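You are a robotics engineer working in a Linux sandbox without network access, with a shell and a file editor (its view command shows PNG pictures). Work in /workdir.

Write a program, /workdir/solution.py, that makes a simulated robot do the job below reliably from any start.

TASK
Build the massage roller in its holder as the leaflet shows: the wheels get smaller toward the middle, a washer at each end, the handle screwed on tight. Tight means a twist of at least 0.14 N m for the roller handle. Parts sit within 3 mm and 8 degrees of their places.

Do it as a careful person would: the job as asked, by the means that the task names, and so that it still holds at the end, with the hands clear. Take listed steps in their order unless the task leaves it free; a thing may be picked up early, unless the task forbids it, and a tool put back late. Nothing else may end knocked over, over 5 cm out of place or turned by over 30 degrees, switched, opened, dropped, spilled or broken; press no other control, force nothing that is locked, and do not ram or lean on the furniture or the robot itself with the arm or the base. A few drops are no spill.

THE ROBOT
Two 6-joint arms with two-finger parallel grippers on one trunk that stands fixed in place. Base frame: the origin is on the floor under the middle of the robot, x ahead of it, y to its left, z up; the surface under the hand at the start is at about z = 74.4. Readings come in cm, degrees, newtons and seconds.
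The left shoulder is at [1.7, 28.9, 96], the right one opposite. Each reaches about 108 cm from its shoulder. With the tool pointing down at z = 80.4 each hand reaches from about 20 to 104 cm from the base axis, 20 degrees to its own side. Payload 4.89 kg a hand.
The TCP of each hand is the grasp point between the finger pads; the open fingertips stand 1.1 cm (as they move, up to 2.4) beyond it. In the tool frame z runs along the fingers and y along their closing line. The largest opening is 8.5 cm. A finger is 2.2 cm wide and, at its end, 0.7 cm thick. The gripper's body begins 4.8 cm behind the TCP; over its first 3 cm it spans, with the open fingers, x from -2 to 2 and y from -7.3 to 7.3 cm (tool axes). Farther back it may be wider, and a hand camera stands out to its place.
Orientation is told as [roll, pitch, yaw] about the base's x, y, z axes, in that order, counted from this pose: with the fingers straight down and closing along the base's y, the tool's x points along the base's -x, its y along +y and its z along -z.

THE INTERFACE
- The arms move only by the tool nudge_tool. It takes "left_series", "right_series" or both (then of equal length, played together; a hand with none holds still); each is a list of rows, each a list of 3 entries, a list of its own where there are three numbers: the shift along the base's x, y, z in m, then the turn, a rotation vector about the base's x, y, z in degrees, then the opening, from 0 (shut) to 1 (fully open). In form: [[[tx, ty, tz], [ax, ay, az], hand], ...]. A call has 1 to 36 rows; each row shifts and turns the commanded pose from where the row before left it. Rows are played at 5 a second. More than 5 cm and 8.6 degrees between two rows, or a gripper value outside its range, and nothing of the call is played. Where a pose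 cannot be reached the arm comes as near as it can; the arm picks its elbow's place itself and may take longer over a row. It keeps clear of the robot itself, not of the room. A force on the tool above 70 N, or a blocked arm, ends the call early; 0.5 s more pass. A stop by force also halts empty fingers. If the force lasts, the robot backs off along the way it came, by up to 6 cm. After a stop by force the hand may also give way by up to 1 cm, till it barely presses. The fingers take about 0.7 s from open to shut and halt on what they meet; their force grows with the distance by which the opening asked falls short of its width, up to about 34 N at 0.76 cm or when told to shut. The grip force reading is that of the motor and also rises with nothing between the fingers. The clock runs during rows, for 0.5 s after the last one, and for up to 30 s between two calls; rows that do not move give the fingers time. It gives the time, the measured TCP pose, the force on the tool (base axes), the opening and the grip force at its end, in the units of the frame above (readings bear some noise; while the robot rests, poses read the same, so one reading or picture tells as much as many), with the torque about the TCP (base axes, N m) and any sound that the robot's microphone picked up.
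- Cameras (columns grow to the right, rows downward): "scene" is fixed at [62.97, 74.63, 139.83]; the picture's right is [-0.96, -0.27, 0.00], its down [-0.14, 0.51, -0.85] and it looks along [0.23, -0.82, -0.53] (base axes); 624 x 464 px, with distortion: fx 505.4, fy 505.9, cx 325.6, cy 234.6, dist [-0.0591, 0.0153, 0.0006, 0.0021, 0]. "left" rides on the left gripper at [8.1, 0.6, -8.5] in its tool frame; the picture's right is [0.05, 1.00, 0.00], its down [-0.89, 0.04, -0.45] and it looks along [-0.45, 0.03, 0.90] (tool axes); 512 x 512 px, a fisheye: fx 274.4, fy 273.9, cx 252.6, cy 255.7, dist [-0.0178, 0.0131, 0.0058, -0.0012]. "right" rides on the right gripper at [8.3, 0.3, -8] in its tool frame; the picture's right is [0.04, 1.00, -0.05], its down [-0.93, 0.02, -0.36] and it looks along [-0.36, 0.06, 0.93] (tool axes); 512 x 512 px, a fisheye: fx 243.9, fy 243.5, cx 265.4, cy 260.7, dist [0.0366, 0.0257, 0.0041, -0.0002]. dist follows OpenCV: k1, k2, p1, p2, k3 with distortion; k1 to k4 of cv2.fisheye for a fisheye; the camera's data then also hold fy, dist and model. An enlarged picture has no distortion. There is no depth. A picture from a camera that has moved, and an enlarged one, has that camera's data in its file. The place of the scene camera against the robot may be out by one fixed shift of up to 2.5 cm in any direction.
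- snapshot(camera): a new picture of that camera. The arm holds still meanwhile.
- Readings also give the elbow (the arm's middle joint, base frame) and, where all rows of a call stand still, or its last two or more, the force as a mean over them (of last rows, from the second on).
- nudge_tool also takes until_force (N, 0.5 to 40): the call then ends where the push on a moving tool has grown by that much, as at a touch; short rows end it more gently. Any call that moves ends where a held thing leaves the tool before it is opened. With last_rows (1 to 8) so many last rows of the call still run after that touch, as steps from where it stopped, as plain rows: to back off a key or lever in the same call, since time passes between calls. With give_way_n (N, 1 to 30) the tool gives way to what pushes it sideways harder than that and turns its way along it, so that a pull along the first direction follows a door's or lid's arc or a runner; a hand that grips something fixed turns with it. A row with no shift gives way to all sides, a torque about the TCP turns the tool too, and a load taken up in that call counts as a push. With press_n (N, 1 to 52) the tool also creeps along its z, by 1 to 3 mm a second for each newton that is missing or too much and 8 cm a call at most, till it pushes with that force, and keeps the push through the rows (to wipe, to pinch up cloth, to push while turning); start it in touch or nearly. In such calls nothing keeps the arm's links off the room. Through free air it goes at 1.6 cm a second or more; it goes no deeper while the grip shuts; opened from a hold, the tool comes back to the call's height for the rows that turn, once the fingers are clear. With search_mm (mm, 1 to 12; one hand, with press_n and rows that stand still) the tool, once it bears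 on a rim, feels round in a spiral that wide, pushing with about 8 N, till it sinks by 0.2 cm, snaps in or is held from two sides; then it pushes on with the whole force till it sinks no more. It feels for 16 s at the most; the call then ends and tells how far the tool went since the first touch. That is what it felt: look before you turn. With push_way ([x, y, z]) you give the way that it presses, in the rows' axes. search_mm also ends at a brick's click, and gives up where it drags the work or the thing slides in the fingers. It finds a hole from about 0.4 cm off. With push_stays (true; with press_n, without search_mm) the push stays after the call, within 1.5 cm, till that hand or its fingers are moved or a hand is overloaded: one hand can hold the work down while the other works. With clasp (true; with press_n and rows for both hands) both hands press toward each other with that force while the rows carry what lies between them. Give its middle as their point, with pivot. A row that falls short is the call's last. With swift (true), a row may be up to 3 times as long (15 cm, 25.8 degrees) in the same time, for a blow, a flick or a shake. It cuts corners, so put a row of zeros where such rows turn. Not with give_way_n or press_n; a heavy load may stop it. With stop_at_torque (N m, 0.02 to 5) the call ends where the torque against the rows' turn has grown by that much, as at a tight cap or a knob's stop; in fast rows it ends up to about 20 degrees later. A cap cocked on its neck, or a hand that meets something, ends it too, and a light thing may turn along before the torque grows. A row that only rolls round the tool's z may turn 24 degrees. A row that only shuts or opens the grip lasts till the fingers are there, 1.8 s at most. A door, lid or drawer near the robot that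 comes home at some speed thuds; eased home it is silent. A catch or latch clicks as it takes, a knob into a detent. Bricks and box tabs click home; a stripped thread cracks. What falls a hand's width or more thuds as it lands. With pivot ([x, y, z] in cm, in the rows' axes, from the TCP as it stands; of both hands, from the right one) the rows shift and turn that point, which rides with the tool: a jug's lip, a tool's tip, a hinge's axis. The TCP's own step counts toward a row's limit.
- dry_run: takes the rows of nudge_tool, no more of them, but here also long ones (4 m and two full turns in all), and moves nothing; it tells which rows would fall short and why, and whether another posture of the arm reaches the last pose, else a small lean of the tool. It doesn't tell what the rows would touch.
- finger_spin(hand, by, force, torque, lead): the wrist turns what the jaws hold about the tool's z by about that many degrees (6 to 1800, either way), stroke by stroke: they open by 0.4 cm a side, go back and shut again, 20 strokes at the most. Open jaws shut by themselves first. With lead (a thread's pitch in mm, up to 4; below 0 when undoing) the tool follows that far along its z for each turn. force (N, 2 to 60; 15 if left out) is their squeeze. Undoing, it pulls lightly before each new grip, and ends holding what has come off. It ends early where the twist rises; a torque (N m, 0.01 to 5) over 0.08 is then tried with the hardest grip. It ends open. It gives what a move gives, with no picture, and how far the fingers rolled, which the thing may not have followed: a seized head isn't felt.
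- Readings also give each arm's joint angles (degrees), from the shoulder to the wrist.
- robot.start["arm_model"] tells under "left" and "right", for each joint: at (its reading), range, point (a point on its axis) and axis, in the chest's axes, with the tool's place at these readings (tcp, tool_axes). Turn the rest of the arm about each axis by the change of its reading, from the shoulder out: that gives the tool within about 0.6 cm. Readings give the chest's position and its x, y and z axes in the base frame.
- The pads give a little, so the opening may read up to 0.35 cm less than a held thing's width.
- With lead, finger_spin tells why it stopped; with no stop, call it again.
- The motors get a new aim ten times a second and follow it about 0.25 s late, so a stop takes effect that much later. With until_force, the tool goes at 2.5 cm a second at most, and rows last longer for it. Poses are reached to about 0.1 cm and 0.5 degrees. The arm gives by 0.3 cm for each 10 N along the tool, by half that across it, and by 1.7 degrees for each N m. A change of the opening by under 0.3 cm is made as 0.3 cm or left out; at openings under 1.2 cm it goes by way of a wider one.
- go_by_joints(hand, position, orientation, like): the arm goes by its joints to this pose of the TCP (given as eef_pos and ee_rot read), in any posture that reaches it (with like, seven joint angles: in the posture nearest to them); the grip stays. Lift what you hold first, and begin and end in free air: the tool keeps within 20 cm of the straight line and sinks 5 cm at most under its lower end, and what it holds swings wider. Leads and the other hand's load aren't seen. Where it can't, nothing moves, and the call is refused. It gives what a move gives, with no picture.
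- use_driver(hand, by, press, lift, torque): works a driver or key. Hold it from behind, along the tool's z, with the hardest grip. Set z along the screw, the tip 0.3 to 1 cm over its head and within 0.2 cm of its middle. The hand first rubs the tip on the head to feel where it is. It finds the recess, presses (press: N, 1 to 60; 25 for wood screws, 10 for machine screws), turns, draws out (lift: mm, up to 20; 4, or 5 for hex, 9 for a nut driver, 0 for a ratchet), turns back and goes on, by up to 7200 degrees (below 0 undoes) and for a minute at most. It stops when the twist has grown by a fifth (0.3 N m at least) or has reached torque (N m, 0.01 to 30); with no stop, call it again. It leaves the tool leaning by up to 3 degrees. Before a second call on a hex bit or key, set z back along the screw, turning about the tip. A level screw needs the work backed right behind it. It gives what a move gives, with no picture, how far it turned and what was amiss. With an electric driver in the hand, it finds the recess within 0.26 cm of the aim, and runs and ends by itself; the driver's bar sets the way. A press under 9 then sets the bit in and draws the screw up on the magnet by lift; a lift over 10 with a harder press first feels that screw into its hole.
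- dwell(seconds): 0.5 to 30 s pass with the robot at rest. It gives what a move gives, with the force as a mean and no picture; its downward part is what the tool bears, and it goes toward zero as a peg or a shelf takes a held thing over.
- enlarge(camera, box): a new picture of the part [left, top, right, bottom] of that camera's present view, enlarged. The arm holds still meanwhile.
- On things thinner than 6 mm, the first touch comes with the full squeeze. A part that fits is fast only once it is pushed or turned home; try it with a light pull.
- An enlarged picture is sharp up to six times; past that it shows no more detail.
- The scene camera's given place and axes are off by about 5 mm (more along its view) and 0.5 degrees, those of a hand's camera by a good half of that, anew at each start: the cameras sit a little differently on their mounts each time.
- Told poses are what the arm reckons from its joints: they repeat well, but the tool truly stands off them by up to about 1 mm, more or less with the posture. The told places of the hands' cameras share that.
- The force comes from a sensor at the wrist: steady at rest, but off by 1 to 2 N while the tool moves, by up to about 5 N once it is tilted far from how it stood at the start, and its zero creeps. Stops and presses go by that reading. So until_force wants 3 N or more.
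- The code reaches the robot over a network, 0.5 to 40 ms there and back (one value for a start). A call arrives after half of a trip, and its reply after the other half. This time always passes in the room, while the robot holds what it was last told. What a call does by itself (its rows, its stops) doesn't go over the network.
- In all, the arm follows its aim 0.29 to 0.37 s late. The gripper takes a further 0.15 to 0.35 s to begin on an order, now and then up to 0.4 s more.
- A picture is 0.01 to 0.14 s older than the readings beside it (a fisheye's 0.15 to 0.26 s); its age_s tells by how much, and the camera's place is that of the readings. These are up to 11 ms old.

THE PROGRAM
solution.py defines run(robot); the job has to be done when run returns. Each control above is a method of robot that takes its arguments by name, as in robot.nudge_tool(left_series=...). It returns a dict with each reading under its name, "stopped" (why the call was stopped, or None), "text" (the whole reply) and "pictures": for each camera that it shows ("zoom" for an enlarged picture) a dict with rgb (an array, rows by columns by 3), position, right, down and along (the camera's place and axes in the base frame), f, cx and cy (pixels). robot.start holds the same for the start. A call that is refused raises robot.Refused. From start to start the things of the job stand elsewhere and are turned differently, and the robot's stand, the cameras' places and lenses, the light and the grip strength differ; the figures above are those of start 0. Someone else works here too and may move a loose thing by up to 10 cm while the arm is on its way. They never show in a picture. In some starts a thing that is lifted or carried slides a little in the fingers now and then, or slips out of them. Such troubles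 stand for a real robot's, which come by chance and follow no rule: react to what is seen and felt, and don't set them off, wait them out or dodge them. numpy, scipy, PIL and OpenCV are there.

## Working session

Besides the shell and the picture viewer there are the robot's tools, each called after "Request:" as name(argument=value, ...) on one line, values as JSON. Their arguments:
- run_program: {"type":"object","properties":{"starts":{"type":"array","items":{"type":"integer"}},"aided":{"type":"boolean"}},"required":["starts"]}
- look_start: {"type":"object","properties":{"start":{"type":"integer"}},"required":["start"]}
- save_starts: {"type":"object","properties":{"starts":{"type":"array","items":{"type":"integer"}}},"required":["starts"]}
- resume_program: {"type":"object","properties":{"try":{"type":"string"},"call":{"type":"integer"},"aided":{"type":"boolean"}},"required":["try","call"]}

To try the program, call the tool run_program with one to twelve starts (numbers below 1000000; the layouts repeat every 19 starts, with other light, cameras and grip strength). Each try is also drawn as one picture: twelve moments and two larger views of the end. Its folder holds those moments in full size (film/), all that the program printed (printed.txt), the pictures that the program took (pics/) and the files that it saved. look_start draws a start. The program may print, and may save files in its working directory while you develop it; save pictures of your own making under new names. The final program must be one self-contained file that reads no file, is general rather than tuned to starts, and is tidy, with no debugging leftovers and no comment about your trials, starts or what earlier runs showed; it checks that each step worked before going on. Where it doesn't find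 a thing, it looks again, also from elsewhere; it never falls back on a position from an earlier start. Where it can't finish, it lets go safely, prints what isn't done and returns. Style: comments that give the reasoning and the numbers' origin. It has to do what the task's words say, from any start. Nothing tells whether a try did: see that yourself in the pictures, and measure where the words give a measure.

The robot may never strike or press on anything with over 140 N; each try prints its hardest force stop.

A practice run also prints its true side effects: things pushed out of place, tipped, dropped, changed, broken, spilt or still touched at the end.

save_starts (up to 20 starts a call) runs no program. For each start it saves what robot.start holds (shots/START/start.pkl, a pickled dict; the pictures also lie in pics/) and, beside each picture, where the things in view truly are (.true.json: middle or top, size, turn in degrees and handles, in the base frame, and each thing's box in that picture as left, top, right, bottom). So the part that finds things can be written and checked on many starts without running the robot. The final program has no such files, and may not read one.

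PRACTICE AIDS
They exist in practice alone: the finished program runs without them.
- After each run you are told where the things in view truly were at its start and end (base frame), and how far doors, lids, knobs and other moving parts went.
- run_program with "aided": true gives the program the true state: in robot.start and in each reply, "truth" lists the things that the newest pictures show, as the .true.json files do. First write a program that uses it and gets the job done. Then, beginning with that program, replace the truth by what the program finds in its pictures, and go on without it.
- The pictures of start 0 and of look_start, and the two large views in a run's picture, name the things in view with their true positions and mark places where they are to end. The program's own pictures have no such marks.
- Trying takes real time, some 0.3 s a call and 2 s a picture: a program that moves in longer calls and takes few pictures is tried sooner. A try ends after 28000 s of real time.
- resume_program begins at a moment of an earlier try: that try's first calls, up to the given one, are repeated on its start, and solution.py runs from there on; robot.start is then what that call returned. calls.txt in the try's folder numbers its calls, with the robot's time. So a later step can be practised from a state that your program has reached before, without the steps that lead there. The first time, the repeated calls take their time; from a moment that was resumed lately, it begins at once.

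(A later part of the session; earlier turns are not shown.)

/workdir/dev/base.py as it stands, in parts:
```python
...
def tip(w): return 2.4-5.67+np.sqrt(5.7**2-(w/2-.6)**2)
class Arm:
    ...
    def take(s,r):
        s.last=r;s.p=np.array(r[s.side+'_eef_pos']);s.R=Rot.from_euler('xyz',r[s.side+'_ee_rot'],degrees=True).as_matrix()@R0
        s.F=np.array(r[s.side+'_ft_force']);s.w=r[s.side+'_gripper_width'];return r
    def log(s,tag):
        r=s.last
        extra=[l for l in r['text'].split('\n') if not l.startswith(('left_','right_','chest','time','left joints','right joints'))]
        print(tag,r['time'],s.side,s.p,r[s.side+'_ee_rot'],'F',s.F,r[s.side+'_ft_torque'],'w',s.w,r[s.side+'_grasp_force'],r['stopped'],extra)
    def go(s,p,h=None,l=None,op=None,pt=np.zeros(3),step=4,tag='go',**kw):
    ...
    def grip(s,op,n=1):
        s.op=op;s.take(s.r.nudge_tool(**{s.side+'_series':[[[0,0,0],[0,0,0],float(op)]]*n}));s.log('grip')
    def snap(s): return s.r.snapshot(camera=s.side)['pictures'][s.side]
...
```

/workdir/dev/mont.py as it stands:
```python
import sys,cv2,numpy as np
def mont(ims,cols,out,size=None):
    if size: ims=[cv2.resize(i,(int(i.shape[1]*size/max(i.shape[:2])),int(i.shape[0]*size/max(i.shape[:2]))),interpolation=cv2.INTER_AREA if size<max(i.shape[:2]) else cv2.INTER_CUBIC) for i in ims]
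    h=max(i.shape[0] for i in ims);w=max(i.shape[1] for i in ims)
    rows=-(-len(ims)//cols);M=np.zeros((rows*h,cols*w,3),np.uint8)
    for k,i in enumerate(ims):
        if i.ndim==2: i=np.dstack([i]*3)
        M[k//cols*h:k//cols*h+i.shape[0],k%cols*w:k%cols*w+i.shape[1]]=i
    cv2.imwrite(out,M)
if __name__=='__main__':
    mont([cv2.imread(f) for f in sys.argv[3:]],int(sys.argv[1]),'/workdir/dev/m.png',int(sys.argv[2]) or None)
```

Request:
run_program(starts=[8], aided=true)

```text
start 8: the program ran to its end; ended at 132 s after 109 calls; force stops 0; side effects: none; picture: runs/005_start8/film.png
truly, at the start (base frame, cm): end washer middle [86.1, 5.8, 74.6], turned 120.0 degrees; large toothed wheel middle [73.5, -34.2, 74.9], turned 78.0 degrees; large smooth wheel middle [68.0, 11.3, 74.9], turned 169.0 degrees; small toothed wheel middle [68.0, -22.7, 74.9], turned -102.0 degrees; small smooth wheel middle [80.9, 11.1, 74.9], turned 61.0 degrees; small smooth wheel middle [65.1, -1.1, 74.9], turned -15.0 degrees; small toothed wheel middle [82.5, -32.9, 74.9], turned -22.0 degrees; large smooth wheel middle [77.6, -28.7, 74.9], turned 105.0 degrees; large toothed wheel middle [83.0, -2.7, 74.9], turned -35.0 degrees; end washer middle [86.7, -28.0, 74.6], turned 23.0 degrees; roller handle middle [88.6, -31.7, 75.4], turned 3.0 degrees; roller axle middle [79.9, -11.2, 85.0], turned -89.0 degrees; roller work board middle [77.1, -11.3, 75.5], turned -89.0 degrees
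truly, at the end (base frame, cm): large toothed wheel middle [80.0, -11.3, 82.7], turned 58.0 degrees; large smooth wheel middle [80.0, -11.3, 84.1], turned 166.0 degrees; small toothed wheel middle [80.0, -11.2, 85.5], turned -107.0 degrees; small smooth wheel middle [80.9, 11.1, 74.9], turned 61.0 degrees; small smooth wheel middle [65.1, -1.1, 74.9], turned -15.0 degrees; small toothed wheel middle [82.5, -32.9, 74.9], turned -22.0 degrees; large smooth wheel middle [77.6, -28.7, 74.9], turned 105.0 degrees; large toothed wheel middle [83.0, -2.7, 74.9], turned -35.0 degrees; end washer middle [86.7, -28.0, 74.6], turned 23.0 degrees; roller handle middle [88.6, -31.7, 75.4], turned 3.0 degrees; roller axle middle [80.0, -11.3, 85.0], turned -88.0 degrees; massage roller leaflet middle [102.4, 21.3, 86.7], turned -92.0 degrees; roller work board middle [77.1, -11.3, 75.5], turned -89.0 degrees
.02  0.   -0.02] [0.1 0.2 0.1] 112.0 right [ 67.59 -23.21  76.65] [-0.3, 39.9, -130.1] F [ 0.8  0.3 -0.6] [-0.03, 0.02, 0.05] w 5.61 0.1 None []
grip 114.3 right [ 67.6  -23.21  76.69] [-0.2, 40.1, -130.0] F [ 0.5  0.6 -0.6] [-0.07, -0.02, 0.03] w 3.93 20.5 None []
go err [-0.02  0.02 -0.07] [0.2 0.1 0. ] 116.2 right [ 67.55 -23.19  99.68] [-0.2, 40.1, -130.1] F [-0.2  0.2 -0.7] [-0.03, -0.08, 0.0] w 3.93 20.6 None []
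go err [ 0.    0.02 -0.02] [-0.3 -0.2  0.1] 117.4 right [ 76.26 -15.52  98.73] [0.4, 39.9, -129.6] F [ 0.6 -0.5 -0.6] [0.04, 0.0, 0.09] w 3.93 20.7 None []
go err [-0.    0.02  0.05] [0.2 0.1 0.1] 118.5 right [ 79.47 -11.69  98.2 ] [-0.2, 40.1, -130.0] F [ 0.3  0.1 -0.6] [-0.03, -0.03, 0.04] w 3.93 20.7 None []
go err [ 0.03 -0.02 -0.06] [ 0.2  0.1 -0.5] 119.4 right [ 79.5  -11.73  97.99] [-0.2, 40.1, -130.6] F [ 0.1 -0.2 -0.5] [0.0, -0.05, 0.04] w 3.93 20.6 None []
insert err [ 0.04 -0.02 -0.04] [-0.2 -0.2  0. ] 122.5 right [ 79.51 -11.73  95.71] [0.4, 40.0, -129.7] F [0.6 0.5 0.2] [-0.12, 0.06, 0.03] w 3.93 20.2 None []
lower err [ 0.06 -0.01  0.05] [-0.1  0.3  0.1] 126.5 right [ 79.53 -11.72  87.4 ] [-0.2, 39.7, -130.0] F [0.6 0.1 0.3] [-0.09, 0.06, 0.07] w 3.93 20.8 None []
grip 127.8 right [ 79.52 -11.73  87.41] [-0.2, 39.7, -130.0] F [ 0.6 -0.1  0.7] [-0.08, 0.07, 0.08] w 5.64 0.2 None []
go err [-0.03  0.    0.05] [ 0.2 -0.1 -0. ] 129.3 right [ 79.44 -11.71 101.8 ] [0.0, 40.2, -130.0] F [-0.1  0.5 -0.6] [-0.04, -0.07, -0.03] w 5.64 0.0 None []
go err [ 0.   -0.03  0.02] [-0.1  0.1 -0. ] 130.5 right [ 76.26 -15.57  98.77] [0.0, 39.9, -130.0] F [ 0.6  1.  -0.3] [-0.12, 0.01, 0.0] w 5.64 0.0 None []
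go err [ 0.02  0.03 -0.04] [0. 0. 0.] 132.3 right [ 69.49 -36.68 103.71] [0.0, 40.0, -130.0] F [ 0.6  0.6 -1.4] [-0.03, -0.04, 0.01] w 5.64 0.1 None []
[{'name': 'large toothed wheel', 'centre': [80.0, -11.3, 82.7], 'size': [5.4, 5.4, 1.4], 'yaw': 58.0, 'tilt': 0, 'foot_top_z': [81.9, 83.4]}, {'name': 'large smooth wheel', 'centre': [80.0, -11.3, 84.1], 'size': [4.9, 4.9, 1.4], 'yaw': 166.0, 'tilt': 0, 'foot_top_z': [83.4, 84.8]}, {'name': 'small toothed wheel', 'centre': [80.0, -11.2, 85.5], 'size': [4.2, 4.2, 1.4], 'yaw': -107.0, 'tilt': 0, 'foot_top_z': [84.8, 86.2]}, {'name': 'roller axle', 'centre': [80.0, -11.3, 85.0], 'size': [2.5, 2.9, 20.9], 'yaw': -88.0, 'tilt': 0, 'foot_top_z': [74.6, 95.4]}, {'name': 'roller work board', 'centre': [77.1, -11.3, 75.5], 'size': [58.9, 25.6, 4.2], 'yaw': -89.0, 'tilt': 0, 'foot_top_z': [73.4, 77.6]}]
```

```bash
cd /workdir; grep -E "^(touch|corner|grip|insert|search|lower)" runs/005_start8/printed.txt | cut -c1-330; cd runs/005_start8/pics; python3 /workdir/dev/mont.py 6 310 $(ls *.png | tail -n +4 | head -24)
```

```text
touch err [0.01 0.01 0.96] [ 0.1 -0.1  0.2] 9.9 left [85.62  6.39 76.62] [-0.2, 40.0, 130.1] F [ 1.5 -0.5  3.5] [0.23, 0.26, -0.09] w 4.36 0.1 stopped in row 15 (left hand): the force on the tool changed by as much as was asked; the commanded pose now lies on the row's line, as far along as the tool got ["stopped in row 15 (left
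corner z 74.2225586169538 74.2
grip 12.2 left [85.62  6.37 76.81] [0.2, 40.0, 129.9] F [1.1 0.3 2.6] [0.18, 0.18, -0.09] w 2.87 20.8 None []
insert err [ 0.05 -0.01  0.05] [ 0.1 -0.2  0.3] 20.7 left [ 79.46 -10.63  95.91] [-0.3, 40.0, 130.1] F [1.4 0.  3.1] [0.23, 0.26, -0.09] w 2.87 21.1 None []
lower err [ 0.05 -0.02 -0.03] [ 0.1 -0.2 -0.2] 25.2 left [ 79.46 -10.64  86.83] [-0.3, 40.0, 129.6] F [1.4 0.7 3.5] [0.19, 0.28, -0.14] w 2.87 21.1 None []
grip 26.5 left [ 79.46 -10.63  86.82] [0.3, 40.0, 130.0] F [1.7 1.1 2.9] [0.1, 0.28, -0.19] w 4.32 0.1 None []
touch err [-0.02  0.09  0.7 ] [-0.  -0.  -0.4] 40.8 right [ 73.13 -34.52  76.1 ] [0.0, 40.0, -130.4] F [1.  0.1 0.9] [0.0, 0.09, 0.08] w 6.83 0.2 stopped in row 16 (right hand): the force on the tool changed by as much as was asked; the commanded pose now lies on the row's line, as far along as the tool got ["stopped in row 16 (
corner z 74.10108601445751 74.2
grip 44.2 right [ 73.12 -34.68  76.53] [0.1, 40.0, -129.9] F [ 1.1  0.4 -0.1] [-0.1, 0.08, 0.06] w 5.02 20.6 None []
insert err [-0.05  0.02  2.14] [-0.1  0.   0. ] 51.4 right [ 79.5  -11.59  97.74] [0.1, 39.9, -129.9] F [ 0.8 -0.5  0.9] [0.01, 0.04, 0.1] w 4.95 21.0 stopped in row 4 (right hand): the force on the tool changed by as much as was asked; the commanded pose now lies on the row's line, as far along as the tool got ["stopped in row 
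search 68.7 right [ 79.59 -11.6   97.74] [-0.2, 40.3, -131.2] F [0.4 0.3 5.4] [-0.02, 0.0, 0.06] w 4.95 20.6 None ['the right tool went since the first touch: [0.08, -0.02, 0.0]']
lower err [0.07 0.01 9.96] [-0.3 -0.1  1. ] 70.2 right [ 79.62 -11.6   96.56] [0.3, 39.8, -128.8] F [1.2 0.7 1.4] [0.0, 0.01, 0.05] w 4.95 20.1 stopped in row 5 (right hand): the force on the tool changed by as much as was asked; the commanded pose now lies on the row's line, as far along as the tool got ["stopped in row 5 (righ
grip 71.4 right [ 79.62 -11.6   96.56] [0.2, 39.8, -128.8] F [0.8 0.2 0. ] [-0.08, 0.05, 0.06] w 6.8 0.0 None []
touch err [-0.02 -0.05  0.84] [ 0.   0.  -0.1] 82.3 left [67.6  11.71 76.31] [0.0, 40.0, 129.9] F [1.5 0.1 4.5] [0.19, 0.28, -0.12] w 6.34 0.0 stopped in row 15 (left hand): the force on the tool changed by as much as was asked; the commanded pose now lies on the row's line, as far along as the tool got ["stopped in row 15 (left
corner z 74.21046387590015 74.2
grip 85.3 left [67.6  11.72 76.61] [-0.1, 40.0, 129.9] F [ 1.  -0.1  2.8] [0.21, 0.19, -0.07] w 4.88 20.8 None []
insert err [-0.03  0.02 -0.02] [0.  0.1 0.2] 94.1 left [ 79.49 -10.72  95.65] [0.1, 39.9, 130.3] F [1.7 0.4 3.5] [0.24, 0.31, -0.12] w 4.88 21.0 None []
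lower err [-0.03  0.04 -0.01] [-0.4 -0.2  0.2] 98.3 left [ 79.49 -10.7   86.66] [0.1, 40.4, 130.3] F [1.8 0.1 3.4] [0.24, 0.31, -0.12] w 4.88 20.9 None []
grip 99.8 left [ 79.49 -10.7   86.65] [0.1, 40.4, 130.3] F [1.7 0.3 3.9] [0.25, 0.33, -0.13] w 6.27 0.1 None []
touch err [-0.06 -0.06  0.81] [0.  0.2 0. ] 111.1 right [ 67.51 -23.27  76.36] [-0.2, 39.9, -130.1] F [0.7 0.6 0.5] [-0.03, 0.01, 0.09] w 5.61 0.0 stopped in row 15 (right hand): the force on the tool changed by as much as was asked; the commanded pose now lies on the row's line, as far along as the tool got ["stopped in row 15 
corner z 74.13064670293446 74.2
grip 114.3 right [ 67.6  -23.21  76.69] [-0.2, 40.1, -130.0] F [ 0.5  0.6 -0.6] [-0.07, -0.02, 0.03] w 3.93 20.5 None []
insert err [ 0.04 -0.02 -0.04] [-0.2 -0.2  0. ] 122.5 right [ 79.51 -11.73  95.71] [0.4, 40.0, -129.7] F [0.6 0.5 0.2] [-0.12, 0.06, 0.03] w 3.93 20.2 None []
lower err [ 0.06 -0.01  0.05] [-0.1  0.3  0.1] 126.5 right [ 79.53 -11.72  87.4 ] [-0.2, 39.7, -130.0] F [0.6 0.1 0.3] [-0.09, 0.06, 0.07] w 3.93 20.8 None []
grip 127.8 right [ 79.52 -11.73  87.41] [-0.2, 39.7, -130.0] F [ 0.6 -0.1  0.7] [-0.08, 0.07, 0.08] w 5.64 0.2 None []
```

View /workdir/dev/m.png

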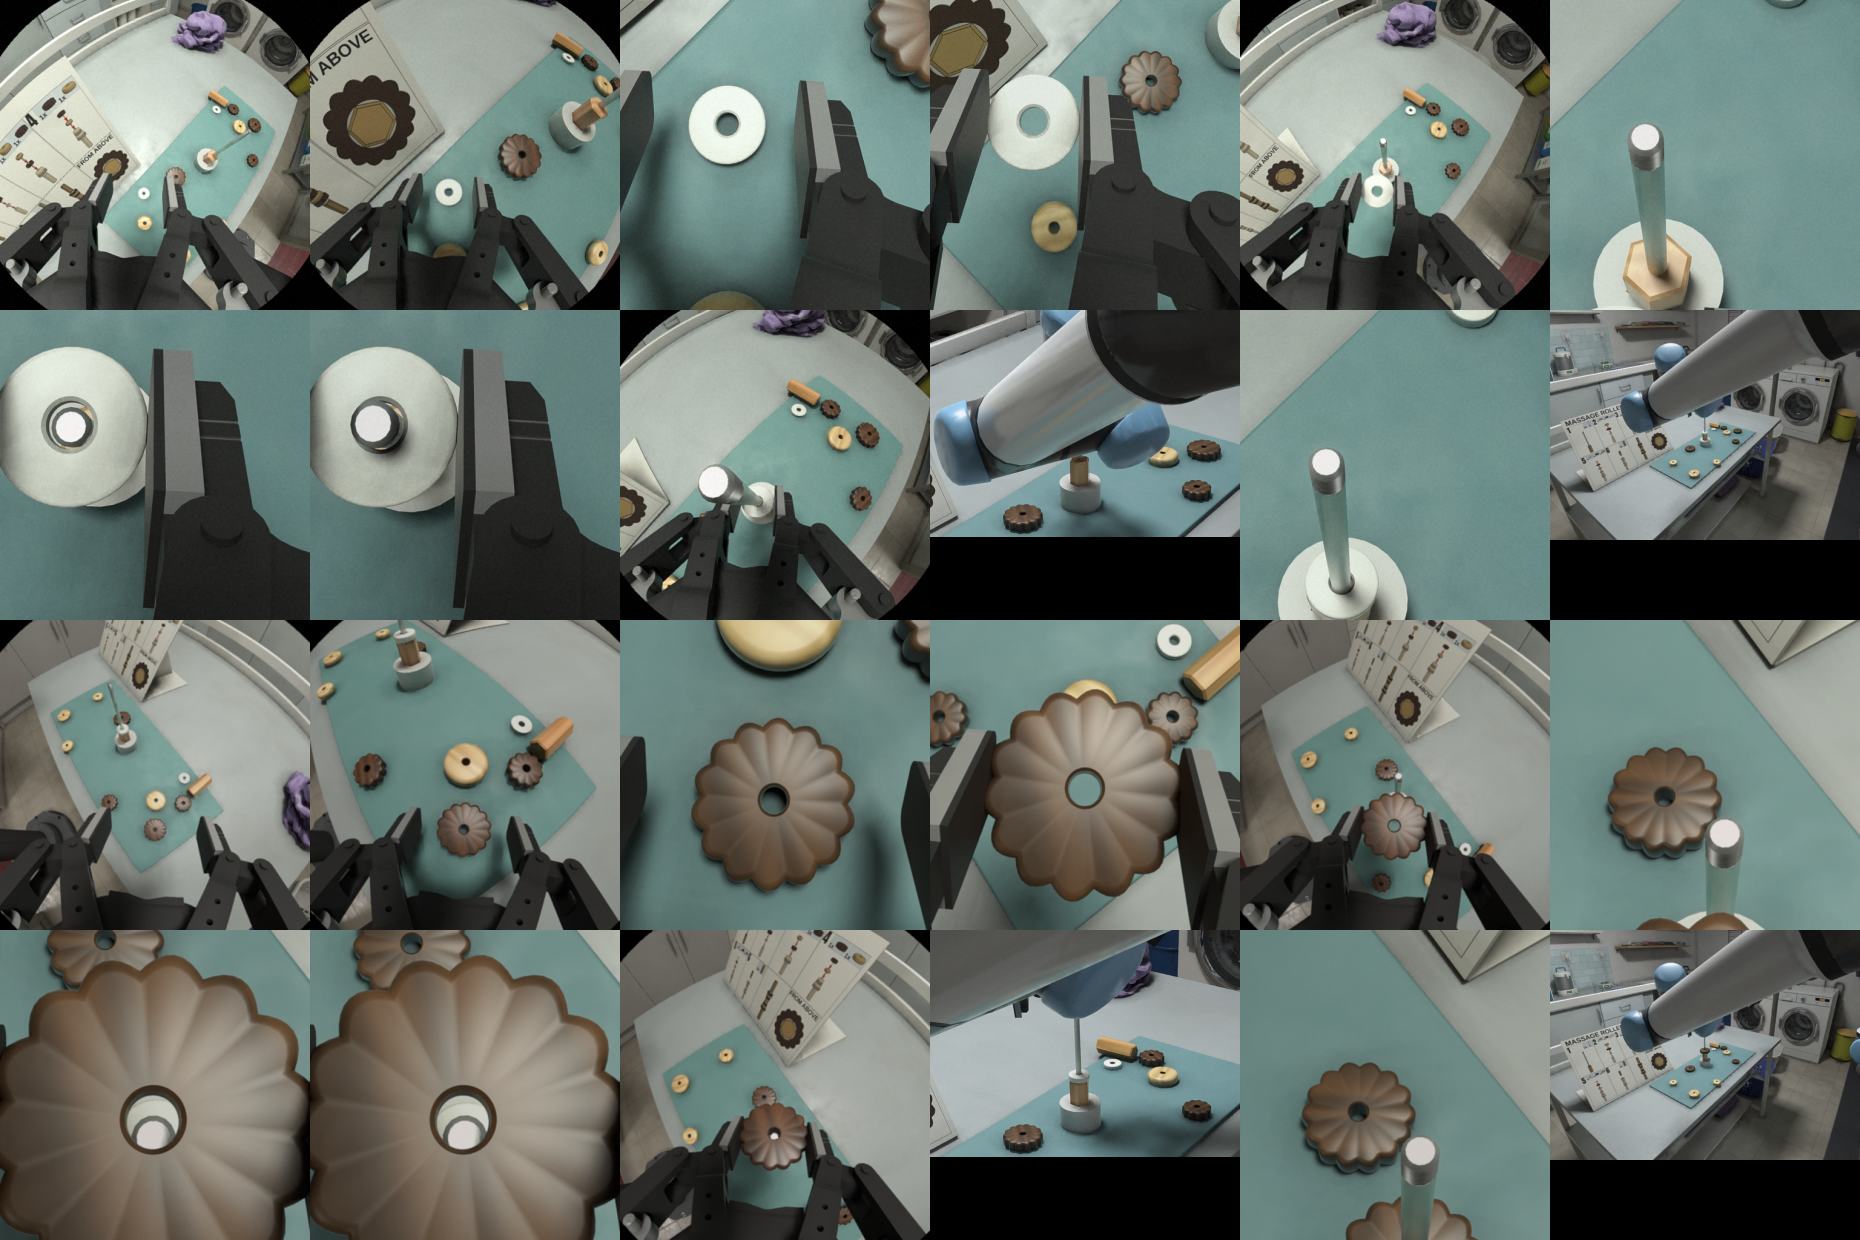

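```bash
cd /workdir; sed -i "s/r\['stopped'\],extra)/(r['stopped'] or '')[:70],[e for e in extra if not e.startswith('stopped')])/" dev/base.py; cat dev/base.py - > solution.py <<'E'
def run(robot):
    T=robot.start['truth']
    A={k:Arm(robot,k) for k in('left','right')}
    ax=[t for t in T if 'axle' in t['name']][0];rod=np.array(ax['centre'][:2])+[.04,-.04];top=ax['foot_top_z'][1]
    seat=ax['foot_top_z'][0]+6.6
    N=['end washer','large toothed wheel','large smooth wheel','small toothed wheel','small smooth wheel']
    for name in N+N[::-1]:
        t=[t for t in T if t['name']==name][0];T.remove(t);sd='left' if t['centre'][1]>rod[1] else 'right'
        a=A[sd];h=50 if sd=='right' else 310
        hp=h
        if sd=='right' and 'washer' in name: hp=90
        D=t['size'][0];c=np.array(t['centre'][:2]);z=t['foot_top_z'][0]
        pt=np.array([-1.0,0,tip(D)])
        a.go([*c,top+4],hp,40,(D+1.2)/8.5,pt)
        a.go([*c,z+1],pt=pt)
        a.go([*c,z+.12],pt=pt)
        a.grip(0,2)
        a.go([*c,top+2],pt=pt)
        a.go([*rod,top+1],h,pt=pt)
        r=robot.snapshot(camera=sd)
        tt=[x for x in r['truth'] if x['name']==name and x['centre'][2]>top];print(tt)
        off=rod-tt[0]['centre'][:2] if tt else 0
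        st=a.go([*(rod+off),top+.3],pt=pt)
        st=a.go([*(rod+off),max(top-2,seat+.1)],pt=pt,step=.2,until_force=5,tag='insert')
        if st:
            a.take(robot.nudge_tool(**{sd+'_series':[[[0,0,0],[0,0,0],0]]*3},press_n=5,search_mm=4,push_way=[0,0,-1]));a.log('search')
        a.go([*(rod+off),max(seat+.1,top-11)],pt=pt,step=.5,until_force=10,tag='lower')
        a.grip((D+1.4)/8.5)
        a.go([*rod,top+4],pt=pt)
        a.go([rod[0]-10,rod[1]+(25 if sd=='left' else -25),top+6],pt=pt)
        seat+=t['size'][2]+.02
    a=A['right']
    a.go([88.6,-31.7,92],183,0,.6)
    a.go([88.6,-31.7,86],183,-20)
    a.snap()
    pt=np.array([0,0,1.2]);c=np.array([88.6-1.3,-31.77,75.6])
    a.go(c,pt=pt);a.grip(0,2);a.snap()
    a.go(c+[0,0,10],pt=pt)
    a.go([72,-25,86],100,0,pt=pt)
    a.go([72,-25,86],100,70,pt=pt);r=robot.snapshot(camera='right');print(r['truth']);robot.snapshot(camera='scene')
    a.go([72,-25,80],pt=pt)
    a.go([72,-25,78],pt=pt,step=.2,until_force=4);a.snap();robot.snapshot(camera='scene')
    a.grip(.6)
    a.go([72,-25,86],pt=pt)
    a.go([72,-25,86],100,40,pt=pt);r=robot.snapshot(camera='right');print(r['truth'])
E
```

```text
(no output)
```

Request:
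run_program(starts=[8], aided=true)

```text
start 8: the program ran to its end; ended at 246 s after 149 calls; force stops 0; side effects: none; picture: runs/006_start8/film.png
truly, at the start (base frame, cm): end washer middle [86.1, 5.8, 74.6], turned 120.0 degrees; large toothed wheel middle [73.5, -34.2, 74.9], turned 78.0 degrees; large smooth wheel middle [68.0, 11.3, 74.9], turned 169.0 degrees; small toothed wheel middle [68.0, -22.7, 74.9], turned -102.0 degrees; small smooth wheel middle [80.9, 11.1, 74.9], turned 61.0 degrees; small smooth wheel middle [65.1, -1.1, 74.9], turned -15.0 degrees; small toothed wheel middle [82.5, -32.9, 74.9], turned -22.0 degrees; large smooth wheel middle [77.6, -28.7, 74.9], turned 105.0 degrees; large toothed wheel middle [83.0, -2.7, 74.9], turned -35.0 degrees; end washer middle [86.7, -28.0, 74.6], turned 23.0 degrees; roller handle middle [88.6, -31.7, 75.4], turned 3.0 degrees; roller axle middle [79.9, -11.2, 85.0], turned -89.0 degrees; roller work board middle [77.1, -11.3, 75.5], turned -89.0 degrees
truly, at the end (base frame, cm): large toothed wheel middle [79.9, -11.3, 82.7], turned 71.0 degrees; large smooth wheel middle [80.0, -11.2, 84.1], turned 167.0 degrees; small toothed wheel middle [79.9, -11.3, 85.5], turned -107.0 degrees; small smooth wheel middle [79.9, -11.2, 86.9], turned 62.0 degrees; small smooth wheel middle [79.9, -11.3, 88.3], turned -16.0 degrees; small toothed wheel middle [79.9, -11.2, 89.7], turned -17.0 degrees; large smooth wheel middle [79.9, -11.3, 91.2], turned 105.0 degrees; large toothed wheel middle [80.0, -11.2, 92.6], turned -35.0 degrees; end washer middle [79.9, -11.3, 93.7], turned -17.0 degrees; roller handle middle [72.1, -24.8, 77.5], turned -82.0 degrees; roller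 axle middle [79.9, -11.2, 85.0], turned -89.0 degrees; roller work board middle [77.1, -11.3, 75.5], turned -89.0 degrees; massage roller leaflet middle [102.4, 21.3, 86.7], turned -92.0 degrees
1 0.1] [-0.12, 0.07, 0.2] w 2.84 21.2  []
go err [0.   0.   0.88] [-0.  -0.5  0.2] 242.1 right [ 72.2  -26.11  79.29] [1.4, 69.9, -78.5] F [ 1.4 -0.2  0.2] [0.05, 0.12, 0.25] w 2.84 21.2 stopped in row 9 (right hand): the force on the tool changed by as muc []
grip 243.4 right [ 72.2  -26.11  79.29] [1.4, 69.9, -78.5] F [ 1.   0.  -0.8] [0.04, 0.08, 0.18] w 5.08 0.0  []
go err [-0.01 -0.02 -0.04] [-0.   0.2  0.2] 244.5 right [ 72.19 -26.13  86.37] [-0.6, 70.0, -80.4] F [ 1.1  0.5 -0.9] [0.04, 0.1, 0.2] w 5.08 0.1  []
go err [0.04 0.01 0.04] [ 0.3 -0.   0. ] 245.9 right [ 72.17 -25.75  86.96] [0.1, 40.3, -79.9] F [-0.3 -0.2  0. ] [0.01, -0.04, -0.01] w 5.08 0.1  []
[{'name': 'large toothed wheel', 'centre': [79.9, -11.3, 82.7], 'size': [5.4, 5.4, 1.4], 'yaw': 71.0, 'tilt': 0, 'foot_top_z': [81.9, 83.4]}, {'name': 'large smooth wheel', 'centre': [80.0, -11.2, 84.1], 'size': [4.9, 4.9, 1.4], 'yaw': 167.0, 'tilt': 0, 'foot_top_z': [83.4, 84.8]}, {'name': 'small toothed wheel', 'centre': [79.9, -11.3, 85.5], 'size': [4.2, 4.2, 1.4], 'yaw': -107.0, 'tilt': 0, 'foot_top_z': [84.8, 86.2]}, {'name': 'small smooth wheel', 'centre': [79.9, -11.2, 86.9], 'size': [3.7, 3.7, 1.4], 'yaw': 62.0, 'tilt': 0, 'foot_top_z': [86.2, 87.6]}, {'name': 'small smooth wheel', 'centre': [79.9, -11.3, 88.3], 'size': [3.7, 3.7, 1.4], 'yaw': -16.0, 'tilt': 0, 'foot_top_z': [87.6, 89.0]}, {'name': 'small toothed wheel', 'centre': [79.9, -11.2, 89.7], 'size': [4.2, 4.2, 1.4], 'yaw': -17.0, 'tilt': 0, 'foot_top_z': [89.0, 90.4]}, {'name': 'large smooth wheel', 'centre': [79.9, -11.3, 91.2], 'size': [4.9, 4.9, 1.4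], 'yaw': 105.0, 'tilt': 0, 'foot_top_z': [90.4, 91.9]}, {'name': 'large toothed wheel', 'centre': [80.0, -11.2, 92.6], 'size': [5.4, 5.4, 1.4], 'yaw': -35.0, 'tilt': 0, 'foot_top_z': [91.9, 93.3]}, {'name': 'end washer', 'centre': [79.9, -11.3, 93.7], 'size': [2.9, 2.9, 0.8], 'yaw': -17.0, 'tilt': 0, 'foot_top_z': [93.3, 94.0]}, {'name': 'roller handle', 'centre': [72.1, -24.8, 77.5], 'size': [2.5, 2.9, 6.6], 'yaw': -82.0, 'tilt': 0, 'foot_top_z': [74.2, 80.8]}, {'name': 'roller axle', 'centre': [79.9, -11.2, 85.0], 'size': [2.5, 2.9, 20.9], 'yaw': -89.0, 'tilt': 0, 'foot_top_z': [74.6, 95.4]}, {'name': 'roller work board', 'centre': [77.1, -11.3, 75.5], 'size': [58.9, 25.6, 4.2], 'yaw': -89.0, 'tilt': 0, 'foot_top_z': [73.4, 77.6]}, {'name': 'massage roller leaflet', 'centre': [102.4, 21.3, 86.7], 'size': [42.0, 19.3, 26.5], 'yaw': -92.0, 'tilt': 0, 'foot_top_z': [73.4, 100.0]}]
```

```bash
cd /workdir; grep -E "^(insert|search|lower)" runs/006_start8/printed.txt | cut -c1-200 | grep -E "stopped|search"; cat dev/base.py - > solution.py <<'E'
def run(robot):
    a=Arm(robot,'right')
    def tr(cam='scene'):
        r=robot.snapshot(camera=cam);print([(t['name'],t['centre'],t['yaw'],t['tilt'],t['foot_top_z']) for t in r['truth'] if 'roller ha' in t['name'] or 'axle' in t['name'] or 'roller work' in t['name']])
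    c=np.array([72.1,-24.8]);rod=np.array([79.94,-11.24])
    a.go([*c,86],188,0,.55);a.snap()
    a.go([*c,78.8]);a.grip(0,2);tr('right')
    a.go([*c,102]);a.go([*rod,101]);tr('right');tr()
    a.go([*rod,98.5],step=.15,until_force=4);tr()
    for i in range(4):
        a.take(robot.finger_spin(hand='right',by=360 if i==0 else 1800,force=15,torque=.2,lead=2));a.log('spin');tr()
E
```

```text
(no output)
```

Request:
resume_program(try="runs/006_start8", call=149, aided=true)

```text
start 8: the program ran to its end; ended at 388 s after 19 calls; force stops 0; side effects: the hand isn't clear of roller handle; picture: runs/007_start8/film.png
truly, at the start (base frame, cm): end washer middle [86.1, 5.8, 74.6], turned 120.0 degrees; large toothed wheel middle [73.5, -34.2, 74.9], turned 78.0 degrees; large smooth wheel middle [68.0, 11.3, 74.9], turned 169.0 degrees; small toothed wheel middle [68.0, -22.7, 74.9], turned -102.0 degrees; small smooth wheel middle [80.9, 11.1, 74.9], turned 61.0 degrees; small smooth wheel middle [65.1, -1.1, 74.9], turned -15.0 degrees; small toothed wheel middle [82.5, -32.9, 74.9], turned -22.0 degrees; large smooth wheel middle [77.6, -28.7, 74.9], turned 105.0 degrees; large toothed wheel middle [83.0, -2.7, 74.9], turned -35.0 degrees; end washer middle [86.7, -28.0, 74.6], turned 23.0 degrees; roller handle middle [88.6, -31.7, 75.4], turned 3.0 degrees; roller axle middle [79.9, -11.2, 85.0], turned -89.0 degrees; roller work board middle [77.1, -11.3, 75.5], turned -89.0 degrees
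truly, at the end (base frame, cm): end washer middle [79.9, -11.3, 81.6], turned 104.0 degrees; large toothed wheel middle [79.9, -11.3, 82.7], turned 72.0 degrees; large smooth wheel middle [80.0, -11.2, 84.1], turned 168.0 degrees; small toothed wheel middle [79.9, -11.3, 85.5], turned -107.0 degrees; small smooth wheel middle [79.9, -11.2, 86.9], turned 63.0 degrees; small smooth wheel middle [79.9, -11.3, 88.3], turned -15.0 degrees; small toothed wheel middle [79.9, -11.2, 89.7], turned -17.0 degrees; large smooth wheel middle [79.9, -11.2, 91.2], turned 106.0 degrees; large toothed wheel middle [79.9, -11.2, 92.6], turned -34.0 degrees; end washer middle [79.9, -11.2, 93.7], turned -17.0 degrees; roller handle middle [79.9, -11.2, 97.6], turned 95.0 degrees; roller axle middle [79.9, -11.2, 85.0], turned -92.0 degrees; roller work board middle [77.1, -11.3, 75.5], turned -89.0 degrees; massage roller leaflet middle [102.4, 21.3, 86.7], turned -92.0 degrees
.48 20.6  []
go err [-0.03 -0.09  0.04] [-0.2 -0.2 -0. ] 256.2 right [ 79.91 -11.33 101.04] [-0.2, -0.2, 8.0] F [-0.4  0.   0.4] [0.02, -0.07, -0.02] w 2.48 20.5  []
[('roller handle', [79.9, -11.4, 99.8], -82.0, 0, [96.4, 103.1]), ('roller axle', [79.9, -11.2, 85.0], -89.0, 0, [74.6, 95.4]), ('roller work board', [77.1, -11.3, 75.5], -89.0, 0, [73.4, 77.6])]
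[('roller handle', [79.9, -11.4, 99.8], -82.0, 0, [96.4, 103.1]), ('roller axle', [79.9, -11.2, 85.0], -89.0, 0, [74.6, 95.4]), ('roller work board', [77.1, -11.3, 75.5], -89.0, 0, [73.4, 77.6])]
go err [-0.01 -0.01  0.81] [-0.2 -0.1 -0. ] 259.4 right [ 79.93 -11.25  99.31] [-0.2, -0.1, 8.0] F [0.3 0.3 0.8] [-0.04, 0.04, -0.01] w 2.48 21.3 stopped in row 13 (right hand): the force on the tool changed by as mu []
[('roller handle', [79.9, -11.3, 98.0], -82.0, 0, [94.7, 101.4]), ('roller axle', [79.9, -11.2, 85.0], -89.0, 0, [74.6, 95.4]), ('roller work board', [77.1, -11.3, 75.5], -89.0, 0, [73.4, 77.6])]
spin 289.8 right [ 79.92 -11.2   99.21] [-0.1, -0.1, 8.1] F [-0.4  0.5  0.6] [-0.07, -0.07, -0.02] w 3.76 0.0  ['fingers rolled: 360.0', 'strokes: 4']
[('roller handle', [79.9, -11.2, 97.9], -82.0, 0, [94.6, 101.2]), ('roller axle', [79.9, -11.2, 85.0], -92.0, 0, [74.6, 95.4]), ('roller work board', [77.1, -11.3, 75.5], -89.0, 0, [73.4, 77.6])]
spin 362.4 right [ 79.92 -11.18  99.02] [-0.2, -0.6, 3.4] F [0.1 0.8 0.2] [-0.12, 0.01, -0.01] w 3.7 0.2 the twist at the wrist rose to the torque asked for ['fingers rolled: 891.0', 'strokes: 8']
[('roller handle', [79.9, -11.3, 97.6], 95.0, 0, [94.3, 100.9]), ('roller axle', [79.9, -11.3, 85.0], -92.0, 0, [74.6, 95.4]), ('roller work board', [77.1, -11.3, 75.5], -89.0, 0, [73.4, 77.6])]
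spin 375.3 right [ 79.91 -11.19  99.03] [-0.2, -0.6, 2.4] F [ 0.3  0.3 -0.4] [-0.03, 0.03, -0.01] w 3.73 0.1 the twist at the wrist rose to the torque asked for ['fingers rolled: 0.0', 'strokes: 2']
[('roller handle', [79.9, -11.2, 97.6], 95.0, 0, [94.3, 100.9]), ('roller axle', [79.9, -11.2, 85.0], -92.0, 0, [74.6, 95.4]), ('roller work board', [77.1, -11.3, 75.5], -89.0, 0, [73.4, 77.6])]
spin 388.1 right [ 79.9  -11.2   99.05] [-0.1, -0.6, 2.4] F [ 0.2  0.3 -0.1] [-0.02, 0.03, -0.01] w 3.8 0.1 the twist at the wrist rose to the torque asked for ['fingers rolled: 1.0', 'strokes: 2']
[('roller handle', [79.9, -11.2, 97.6], 95.0, 0, [94.3, 100.9]), ('roller axle', [79.9, -11.2, 85.0], -92.0, 0, [74.6, 95.4]), ('roller work board', [77.1, -11.3, 75.5], -89.0, 0, [73.4, 77.6])]
```

```bash
cd /workdir; tail -12 runs/007_start8/calls.txt; cat dev/base.py - > solution.py <<'E'
def run(robot):
    a=Arm(robot,'right');b=Arm(robot,'left')
    def tr(cam='scene'):
        r=robot.snapshot(camera=cam);print([(t['name'],t['centre'],t['yaw'],t['tilt'],t['foot_top_z']) for t in r['truth'] if 'roller ha' in t['name'] or 'axle' in t['name']])
    robot.enlarge(camera='scene',box=[270,140,350,220])
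    a.grip(0,2)
    def turn(d):
        a.take(robot.nudge_tool(right_series=[[[0,0,0],[0,0,d],0]]+[[[0,0,0],[0,0,0],0]]*4));a.log('turn %s'%d)
    for i in range(6): turn(-3)
    tr()
    for i in range(14): turn(4)
    tr()
    for i in range(12): turn(-4)
    tr()
    for t in (.3,.5,.8):
        a.take(robot.finger_spin(hand='right',by=360,force=15,torque=t,lead=1.25));a.log('spin');tr()
E
```

```text
157 256.2 s snapshot
158 256.2 s snapshot
159 259.4 s nudge_tool
160 259.4 s snapshot
161 289.8 s finger_spin
162 289.8 s snapshot
163 362.4 s finger_spin
164 362.4 s snapshot
165 375.3 s finger_spin
166 375.3 s snapshot
167 388.1 s finger_spin
168 388.1 s snapshot
```

Request:
resume_program(try="runs/007_start8", call=164, aided=true)

```text
start 8: the program ran to its end; ended at 518 s after 43 calls; force stops 0; side effects: the hand isn't clear of roller handle; picture: runs/008_start8/film.png
truly, at the start (base frame, cm): end washer middle [86.1, 5.8, 74.6], turned 120.0 degrees; large toothed wheel middle [73.5, -34.2, 74.9], turned 78.0 degrees; large smooth wheel middle [68.0, 11.3, 74.9], turned 169.0 degrees; small toothed wheel middle [68.0, -22.7, 74.9], turned -102.0 degrees; small smooth wheel middle [80.9, 11.1, 74.9], turned 61.0 degrees; small smooth wheel middle [65.1, -1.1, 74.9], turned -15.0 degrees; small toothed wheel middle [82.5, -32.9, 74.9], turned -22.0 degrees; large smooth wheel middle [77.6, -28.7, 74.9], turned 105.0 degrees; large toothed wheel middle [83.0, -2.7, 74.9], turned -35.0 degrees; end washer middle [86.7, -28.0, 74.6], turned 23.0 degrees; roller handle middle [88.6, -31.7, 75.4], turned 3.0 degrees; roller axle middle [79.9, -11.2, 85.0], turned -89.0 degrees; roller work board middle [77.1, -11.3,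 75.5], turned -89.0 degrees
truly, at the end (base frame, cm): large toothed wheel middle [79.9, -11.2, 82.7], turned 24.0 degrees; large smooth wheel middle [80.0, -11.2, 84.1], turned 120.0 degrees; small toothed wheel middle [79.9, -11.3, 85.5], turned -155.0 degrees; small smooth wheel middle [80.0, -11.2, 86.9], turned 15.0 degrees; small smooth wheel middle [79.9, -11.3, 88.3], turned -63.0 degrees; small toothed wheel middle [80.0, -11.2, 89.7], turned -65.0 degrees; large smooth wheel middle [79.9, -11.2, 91.2], turned 58.0 degrees; large toothed wheel middle [80.0, -11.2, 92.6], turned -82.0 degrees; end washer middle [79.9, -11.2, 93.7], turned -64.0 degrees; roller handle middle [79.9, -11.2, 97.6], turned 95.0 degrees; roller axle middle [79.9, -11.2, 85.0], turned -92.0 degrees; roller work board middle [77.1, -11.3, 75.5], turned -89.0 degrees; massage roller leaflet middle [102.4, 21.3, 86.7], turned -92.0 degrees
4 398.8 right [ 79.91 -11.21  99.02] [0.0, -0.7, 37.8] F [0.2 0.1 0.3] [0.0, 0.03, -0.02] w 2.48 21.1  []
turn -4 400.4 right [ 79.91 -11.21  99.01] [-0.1, -0.7, 33.5] F [ 0.5 -0.2 -0.4] [0.04, 0.06, 0.01] w 2.48 20.4  []
turn -4 402.1 right [ 79.91 -11.22  99.01] [-0.1, -0.7, 29.7] F [-0.3  0.5 -0.4] [-0.08, -0.07, 0.04] w 2.48 21.0  []
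turn -4 403.8 right [ 79.91 -11.22  99.01] [-0.1, -0.7, 25.6] F [0.7 0.4 0. ] [-0.05, 0.06, 0.06] w 2.48 20.6  []
turn -4 405.4 right [ 79.91 -11.22  99.01] [-0.1, -0.7, 21.9] F [-0.1 -0.3  0.1] [0.02, -0.03, 0.1] w 2.48 21.0  []
turn -4 407.1 right [ 79.92 -11.22  99.01] [-0.1, -0.7, 18.0] F [ 0.1 -0.3 -0.5] [0.02, 0.0, 0.14] w 2.48 21.3  []
turn -4 408.8 right [ 79.92 -11.22  99.01] [-0.1, -0.7, 14.1] F [ 0.3  0.2 -0.1] [-0.05, 0.02, 0.18] w 2.48 20.9  []
turn -4 410.4 right [ 79.92 -11.22  99.01] [-0.1, -0.7, 9.9] F [ 0.4 -0.4  0. ] [0.04, 0.03, 0.22] w 2.48 20.5  []
turn -4 412.1 right [ 79.92 -11.22  99.01] [-0.1, -0.7, 6.1] F [-0.1 -0.3 -0.2] [0.02, -0.05, 0.22] w 2.48 21.3  []
turn -4 413.7 right [ 79.92 -11.22  99.01] [-0.1, -0.7, 2.4] F [ 0.2 -0.3  0.1] [0.01, 0.01, 0.41] w 2.51 19.9  []
turn -4 415.4 right [ 79.92 -11.22  99.  ] [-0.1, -0.7, -1.6] F [-0.3  0.1  0.3] [-0.06, -0.06, 0.46] w 2.61 20.2  []
turn -4 417.1 right [ 79.93 -11.22  99.  ] [-0.1, -0.7, -5.6] F [ 0.1  0.  -0.3] [-0.05, -0.01, 0.43] w 2.67 21.1  []
[('roller handle', [79.9, -11.2, 97.6], 94.0, 0, [94.3, 100.9]), ('roller axle', [79.9, -11.2, 85.0], -93.0, 0, [74.6, 95.4])]
spin 443.8 right [ 79.94 -11.2   99.01] [-0.2, -0.2, 60.2] F [ 0.  -0.4 -0.3] [0.06, -0.02, -0.02] w 3.96 0.0 the twist at the wrist rose to the torque asked for ['fingers rolled: 172.0', 'strokes: 4']
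[('roller handle', [79.9, -11.2, 97.6], 95.0, 0, [94.3, 100.9]), ('roller axle', [79.9, -11.2, 85.0], -92.0, 0, [74.6, 95.4])]
spin 487.9 right [ 79.91 -11.2   98.9 ] [0.1, 0.5, 92.9] F [0.  0.2 0.5] [-0.03, -0.01, -0.01] w 3.83 0.1 the twist at the wrist rose to the torque asked for ['fingers rolled: 218.0', 'strokes: 5']
[('roller handle', [79.9, -11.3, 97.6], 95.0, 0, [94.3, 100.9]), ('roller axle', [79.9, -11.2, 85.0], -92.0, 0, [74.6, 95.4])]
spin 518.4 right [ 79.96 -11.2   98.81] [-0.3, 0.1, -12.2] F [-0.3 -0.2 -0.3] [0.03, -0.04, -0.02] w 4.22 0.2 it turns too hard, or the strokes slip, at about 0.54 N m ['fingers rolled: 243.0', 'strokes: 4']
[('roller handle', [79.9, -11.2, 97.6], 95.0, 0, [94.3, 100.9]), ('roller axle', [79.9, -11.2, 85.0], -92.0, 0, [74.6, 95.4])]
```

```bash
cd /workdir; cut -c1-170 runs/008_start8/printed.txt | head -26; cp runs/008_start8/pics/*zoom.png dev/m.png 2>/dev/null || ls runs/008_start8/pics
```

```text
grip 363.9 right [ 79.92 -11.2   99.01] [-0.2, -0.6, 3.4] F [0.1 0.3 0.4] [-0.06, 0.0, 0.0] w 2.48 20.5  []
turn -3 365.5 right [ 79.92 -11.21  99.01] [-0.2, -0.6, 1.5] F [-0.2 -0.4 -0.3] [0.02, -0.04, 0.47] w 2.51 20.7  []
turn -3 367.2 right [ 79.92 -11.21  99.01] [-0.2, -0.6, -1.8] F [ 0.6 -0.7  0.4] [0.05, 0.06, 0.44] w 2.61 21.3  []
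turn -3 368.9 right [ 79.92 -11.22  99.  ] [-0.2, -0.6, -4.7] F [-0.2  0.1  0.4] [-0.07, -0.05, 0.44] w 2.64 20.2  []
turn -3 370.5 right [ 79.93 -11.22  99.  ] [-0.2, -0.6, -7.7] F [ 0.   0.  -0.3] [-0.03, -0.01, 0.42] w 2.67 20.6  []
turn -3 372.2 right [ 79.93 -11.23  99.  ] [-0.2, -0.6, -10.7] F [ 0.   0.  -0.3] [-0.05, -0.03, 0.39] w 2.77 21.0  []
turn -3 373.9 right [ 79.93 -11.23  98.99] [-0.2, -0.6, -13.8] F [0.4 0.2 0.1] [-0.08, 0.05, 0.35] w 2.81 20.6  []
[('roller handle', [79.9, -11.2, 97.6], 94.0, 0, [94.3, 100.9]), ('roller axle', [79.9, -11.2, 85.0], -93.0, 0, [74.6, 95.4])]
turn 4 375.5 right [ 79.93 -11.23  98.99] [-0.1, -0.6, -10.6] F [-0.5  0.2  0. ] [0.02, -0.09, -0.01] w 2.81 20.6  []
turn 4 377.2 right [ 79.93 -11.23  98.99] [-0.1, -0.6, -6.5] F [0.2 0.1 0. ] [-0.07, 0.0, -0.08] w 2.81 21.1  []
turn 4 378.8 right [ 79.93 -11.23  98.99] [-0.1, -0.6, -2.8] F [ 0.3  0.1 -0.2] [-0.02, 0.04, -0.09] w 2.71 20.7  []
turn 4 380.5 right [ 79.92 -11.23  99.  ] [-0.1, -0.6, 1.3] F [ 0.   0.3 -0.3] [-0.06, -0.02, -0.04] w 2.67 21.3  []
turn 4 382.2 right [ 79.92 -11.23  99.01] [-0.1, -0.6, 5.4] F [0.5 0.3 0. ] [-0.03, 0.06, 0.0] w 2.48 21.2  []
turn 4 383.8 right [ 79.92 -11.23  99.01] [0.0, -0.6, 9.6] F [0.3 0.6 0.1] [-0.06, 0.03, -0.02] w 2.48 20.5  []
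turn 4 385.5 right [ 79.91 -11.21  99.01] [-0.1, -0.7, 13.0] F [ 0.3 -0.4  0.3] [0.04, -0.02, -0.27] w 2.48 20.8  []
turn 4 387.1 right [ 79.91 -11.21  99.01] [-0.1, -0.7, 17.0] F [0.3 0.1 0.2] [-0.02, 0.03, -0.25] w 2.48 20.9  []
turn 4 388.8 right [ 79.92 -11.22  99.01] [-0.1, -0.7, 21.2] F [-0.4 -0.2  0.3] [0.01, -0.07, -0.22] w 2.48 21.0  []
turn 4 390.5 right [ 79.92 -11.22  99.01] [-0.1, -0.7, 25.1] F [0.1 0.1 0.3] [-0.01, 0.0, -0.19] w 2.48 21.3  []
turn 4 392.1 right [ 79.92 -11.22  99.01] [-0.1, -0.7, 29.3] F [0.2 0.8 0.3] [-0.11, 0.02, -0.15] w 2.48 20.6  []
turn 4 393.8 right [ 79.92 -11.22  99.01] [0.0, -0.7, 33.3] F [-0.1  0.5  0. ] [-0.05, -0.02, -0.11] w 2.48 20.4  []
turn 4 395.4 right [ 79.91 -11.22  99.01] [-0.1, -0.7, 37.5] F [0.1 0.5 0. ] [-0.03, 0.03, -0.06] w 2.48 20.4  []
turn 4 397.1 right [ 79.91 -11.22  99.02] [-0.1, -0.7, 41.4] F [ 0.6  0.5 -0.3] [-0.05, 0.09, -0.04] w 2.48 20.7  []
[('roller handle', [79.9, -11.2, 97.6], 131.0, 0, [94.3, 101.0]), ('roller axle', [79.9, -11.2, 85.0], -86.0, 0, [74.6, 95.4])]
turn -4 398.8 right [ 79.91 -11.21  99.02] [0.0, -0.7, 37.8] F [0.2 0.1 0.3] [0.0, 0.03, -0.02] w 2.48 21.1  []
turn -4 400.4 right [ 79.91 -11.21  99.01] [-0.1, -0.7, 33.5] F [ 0.5 -0.2 -0.4] [0.04, 0.06, 0.01] w 2.48 20.4  []
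turn -4 402.1 right [ 79.91 -11.22  99.01] [-0.1, -0.7, 29.7] F [-0.3  0.5 -0.4] [-0.08, -0.07, 0.04] w 2.48 21.0  []
```

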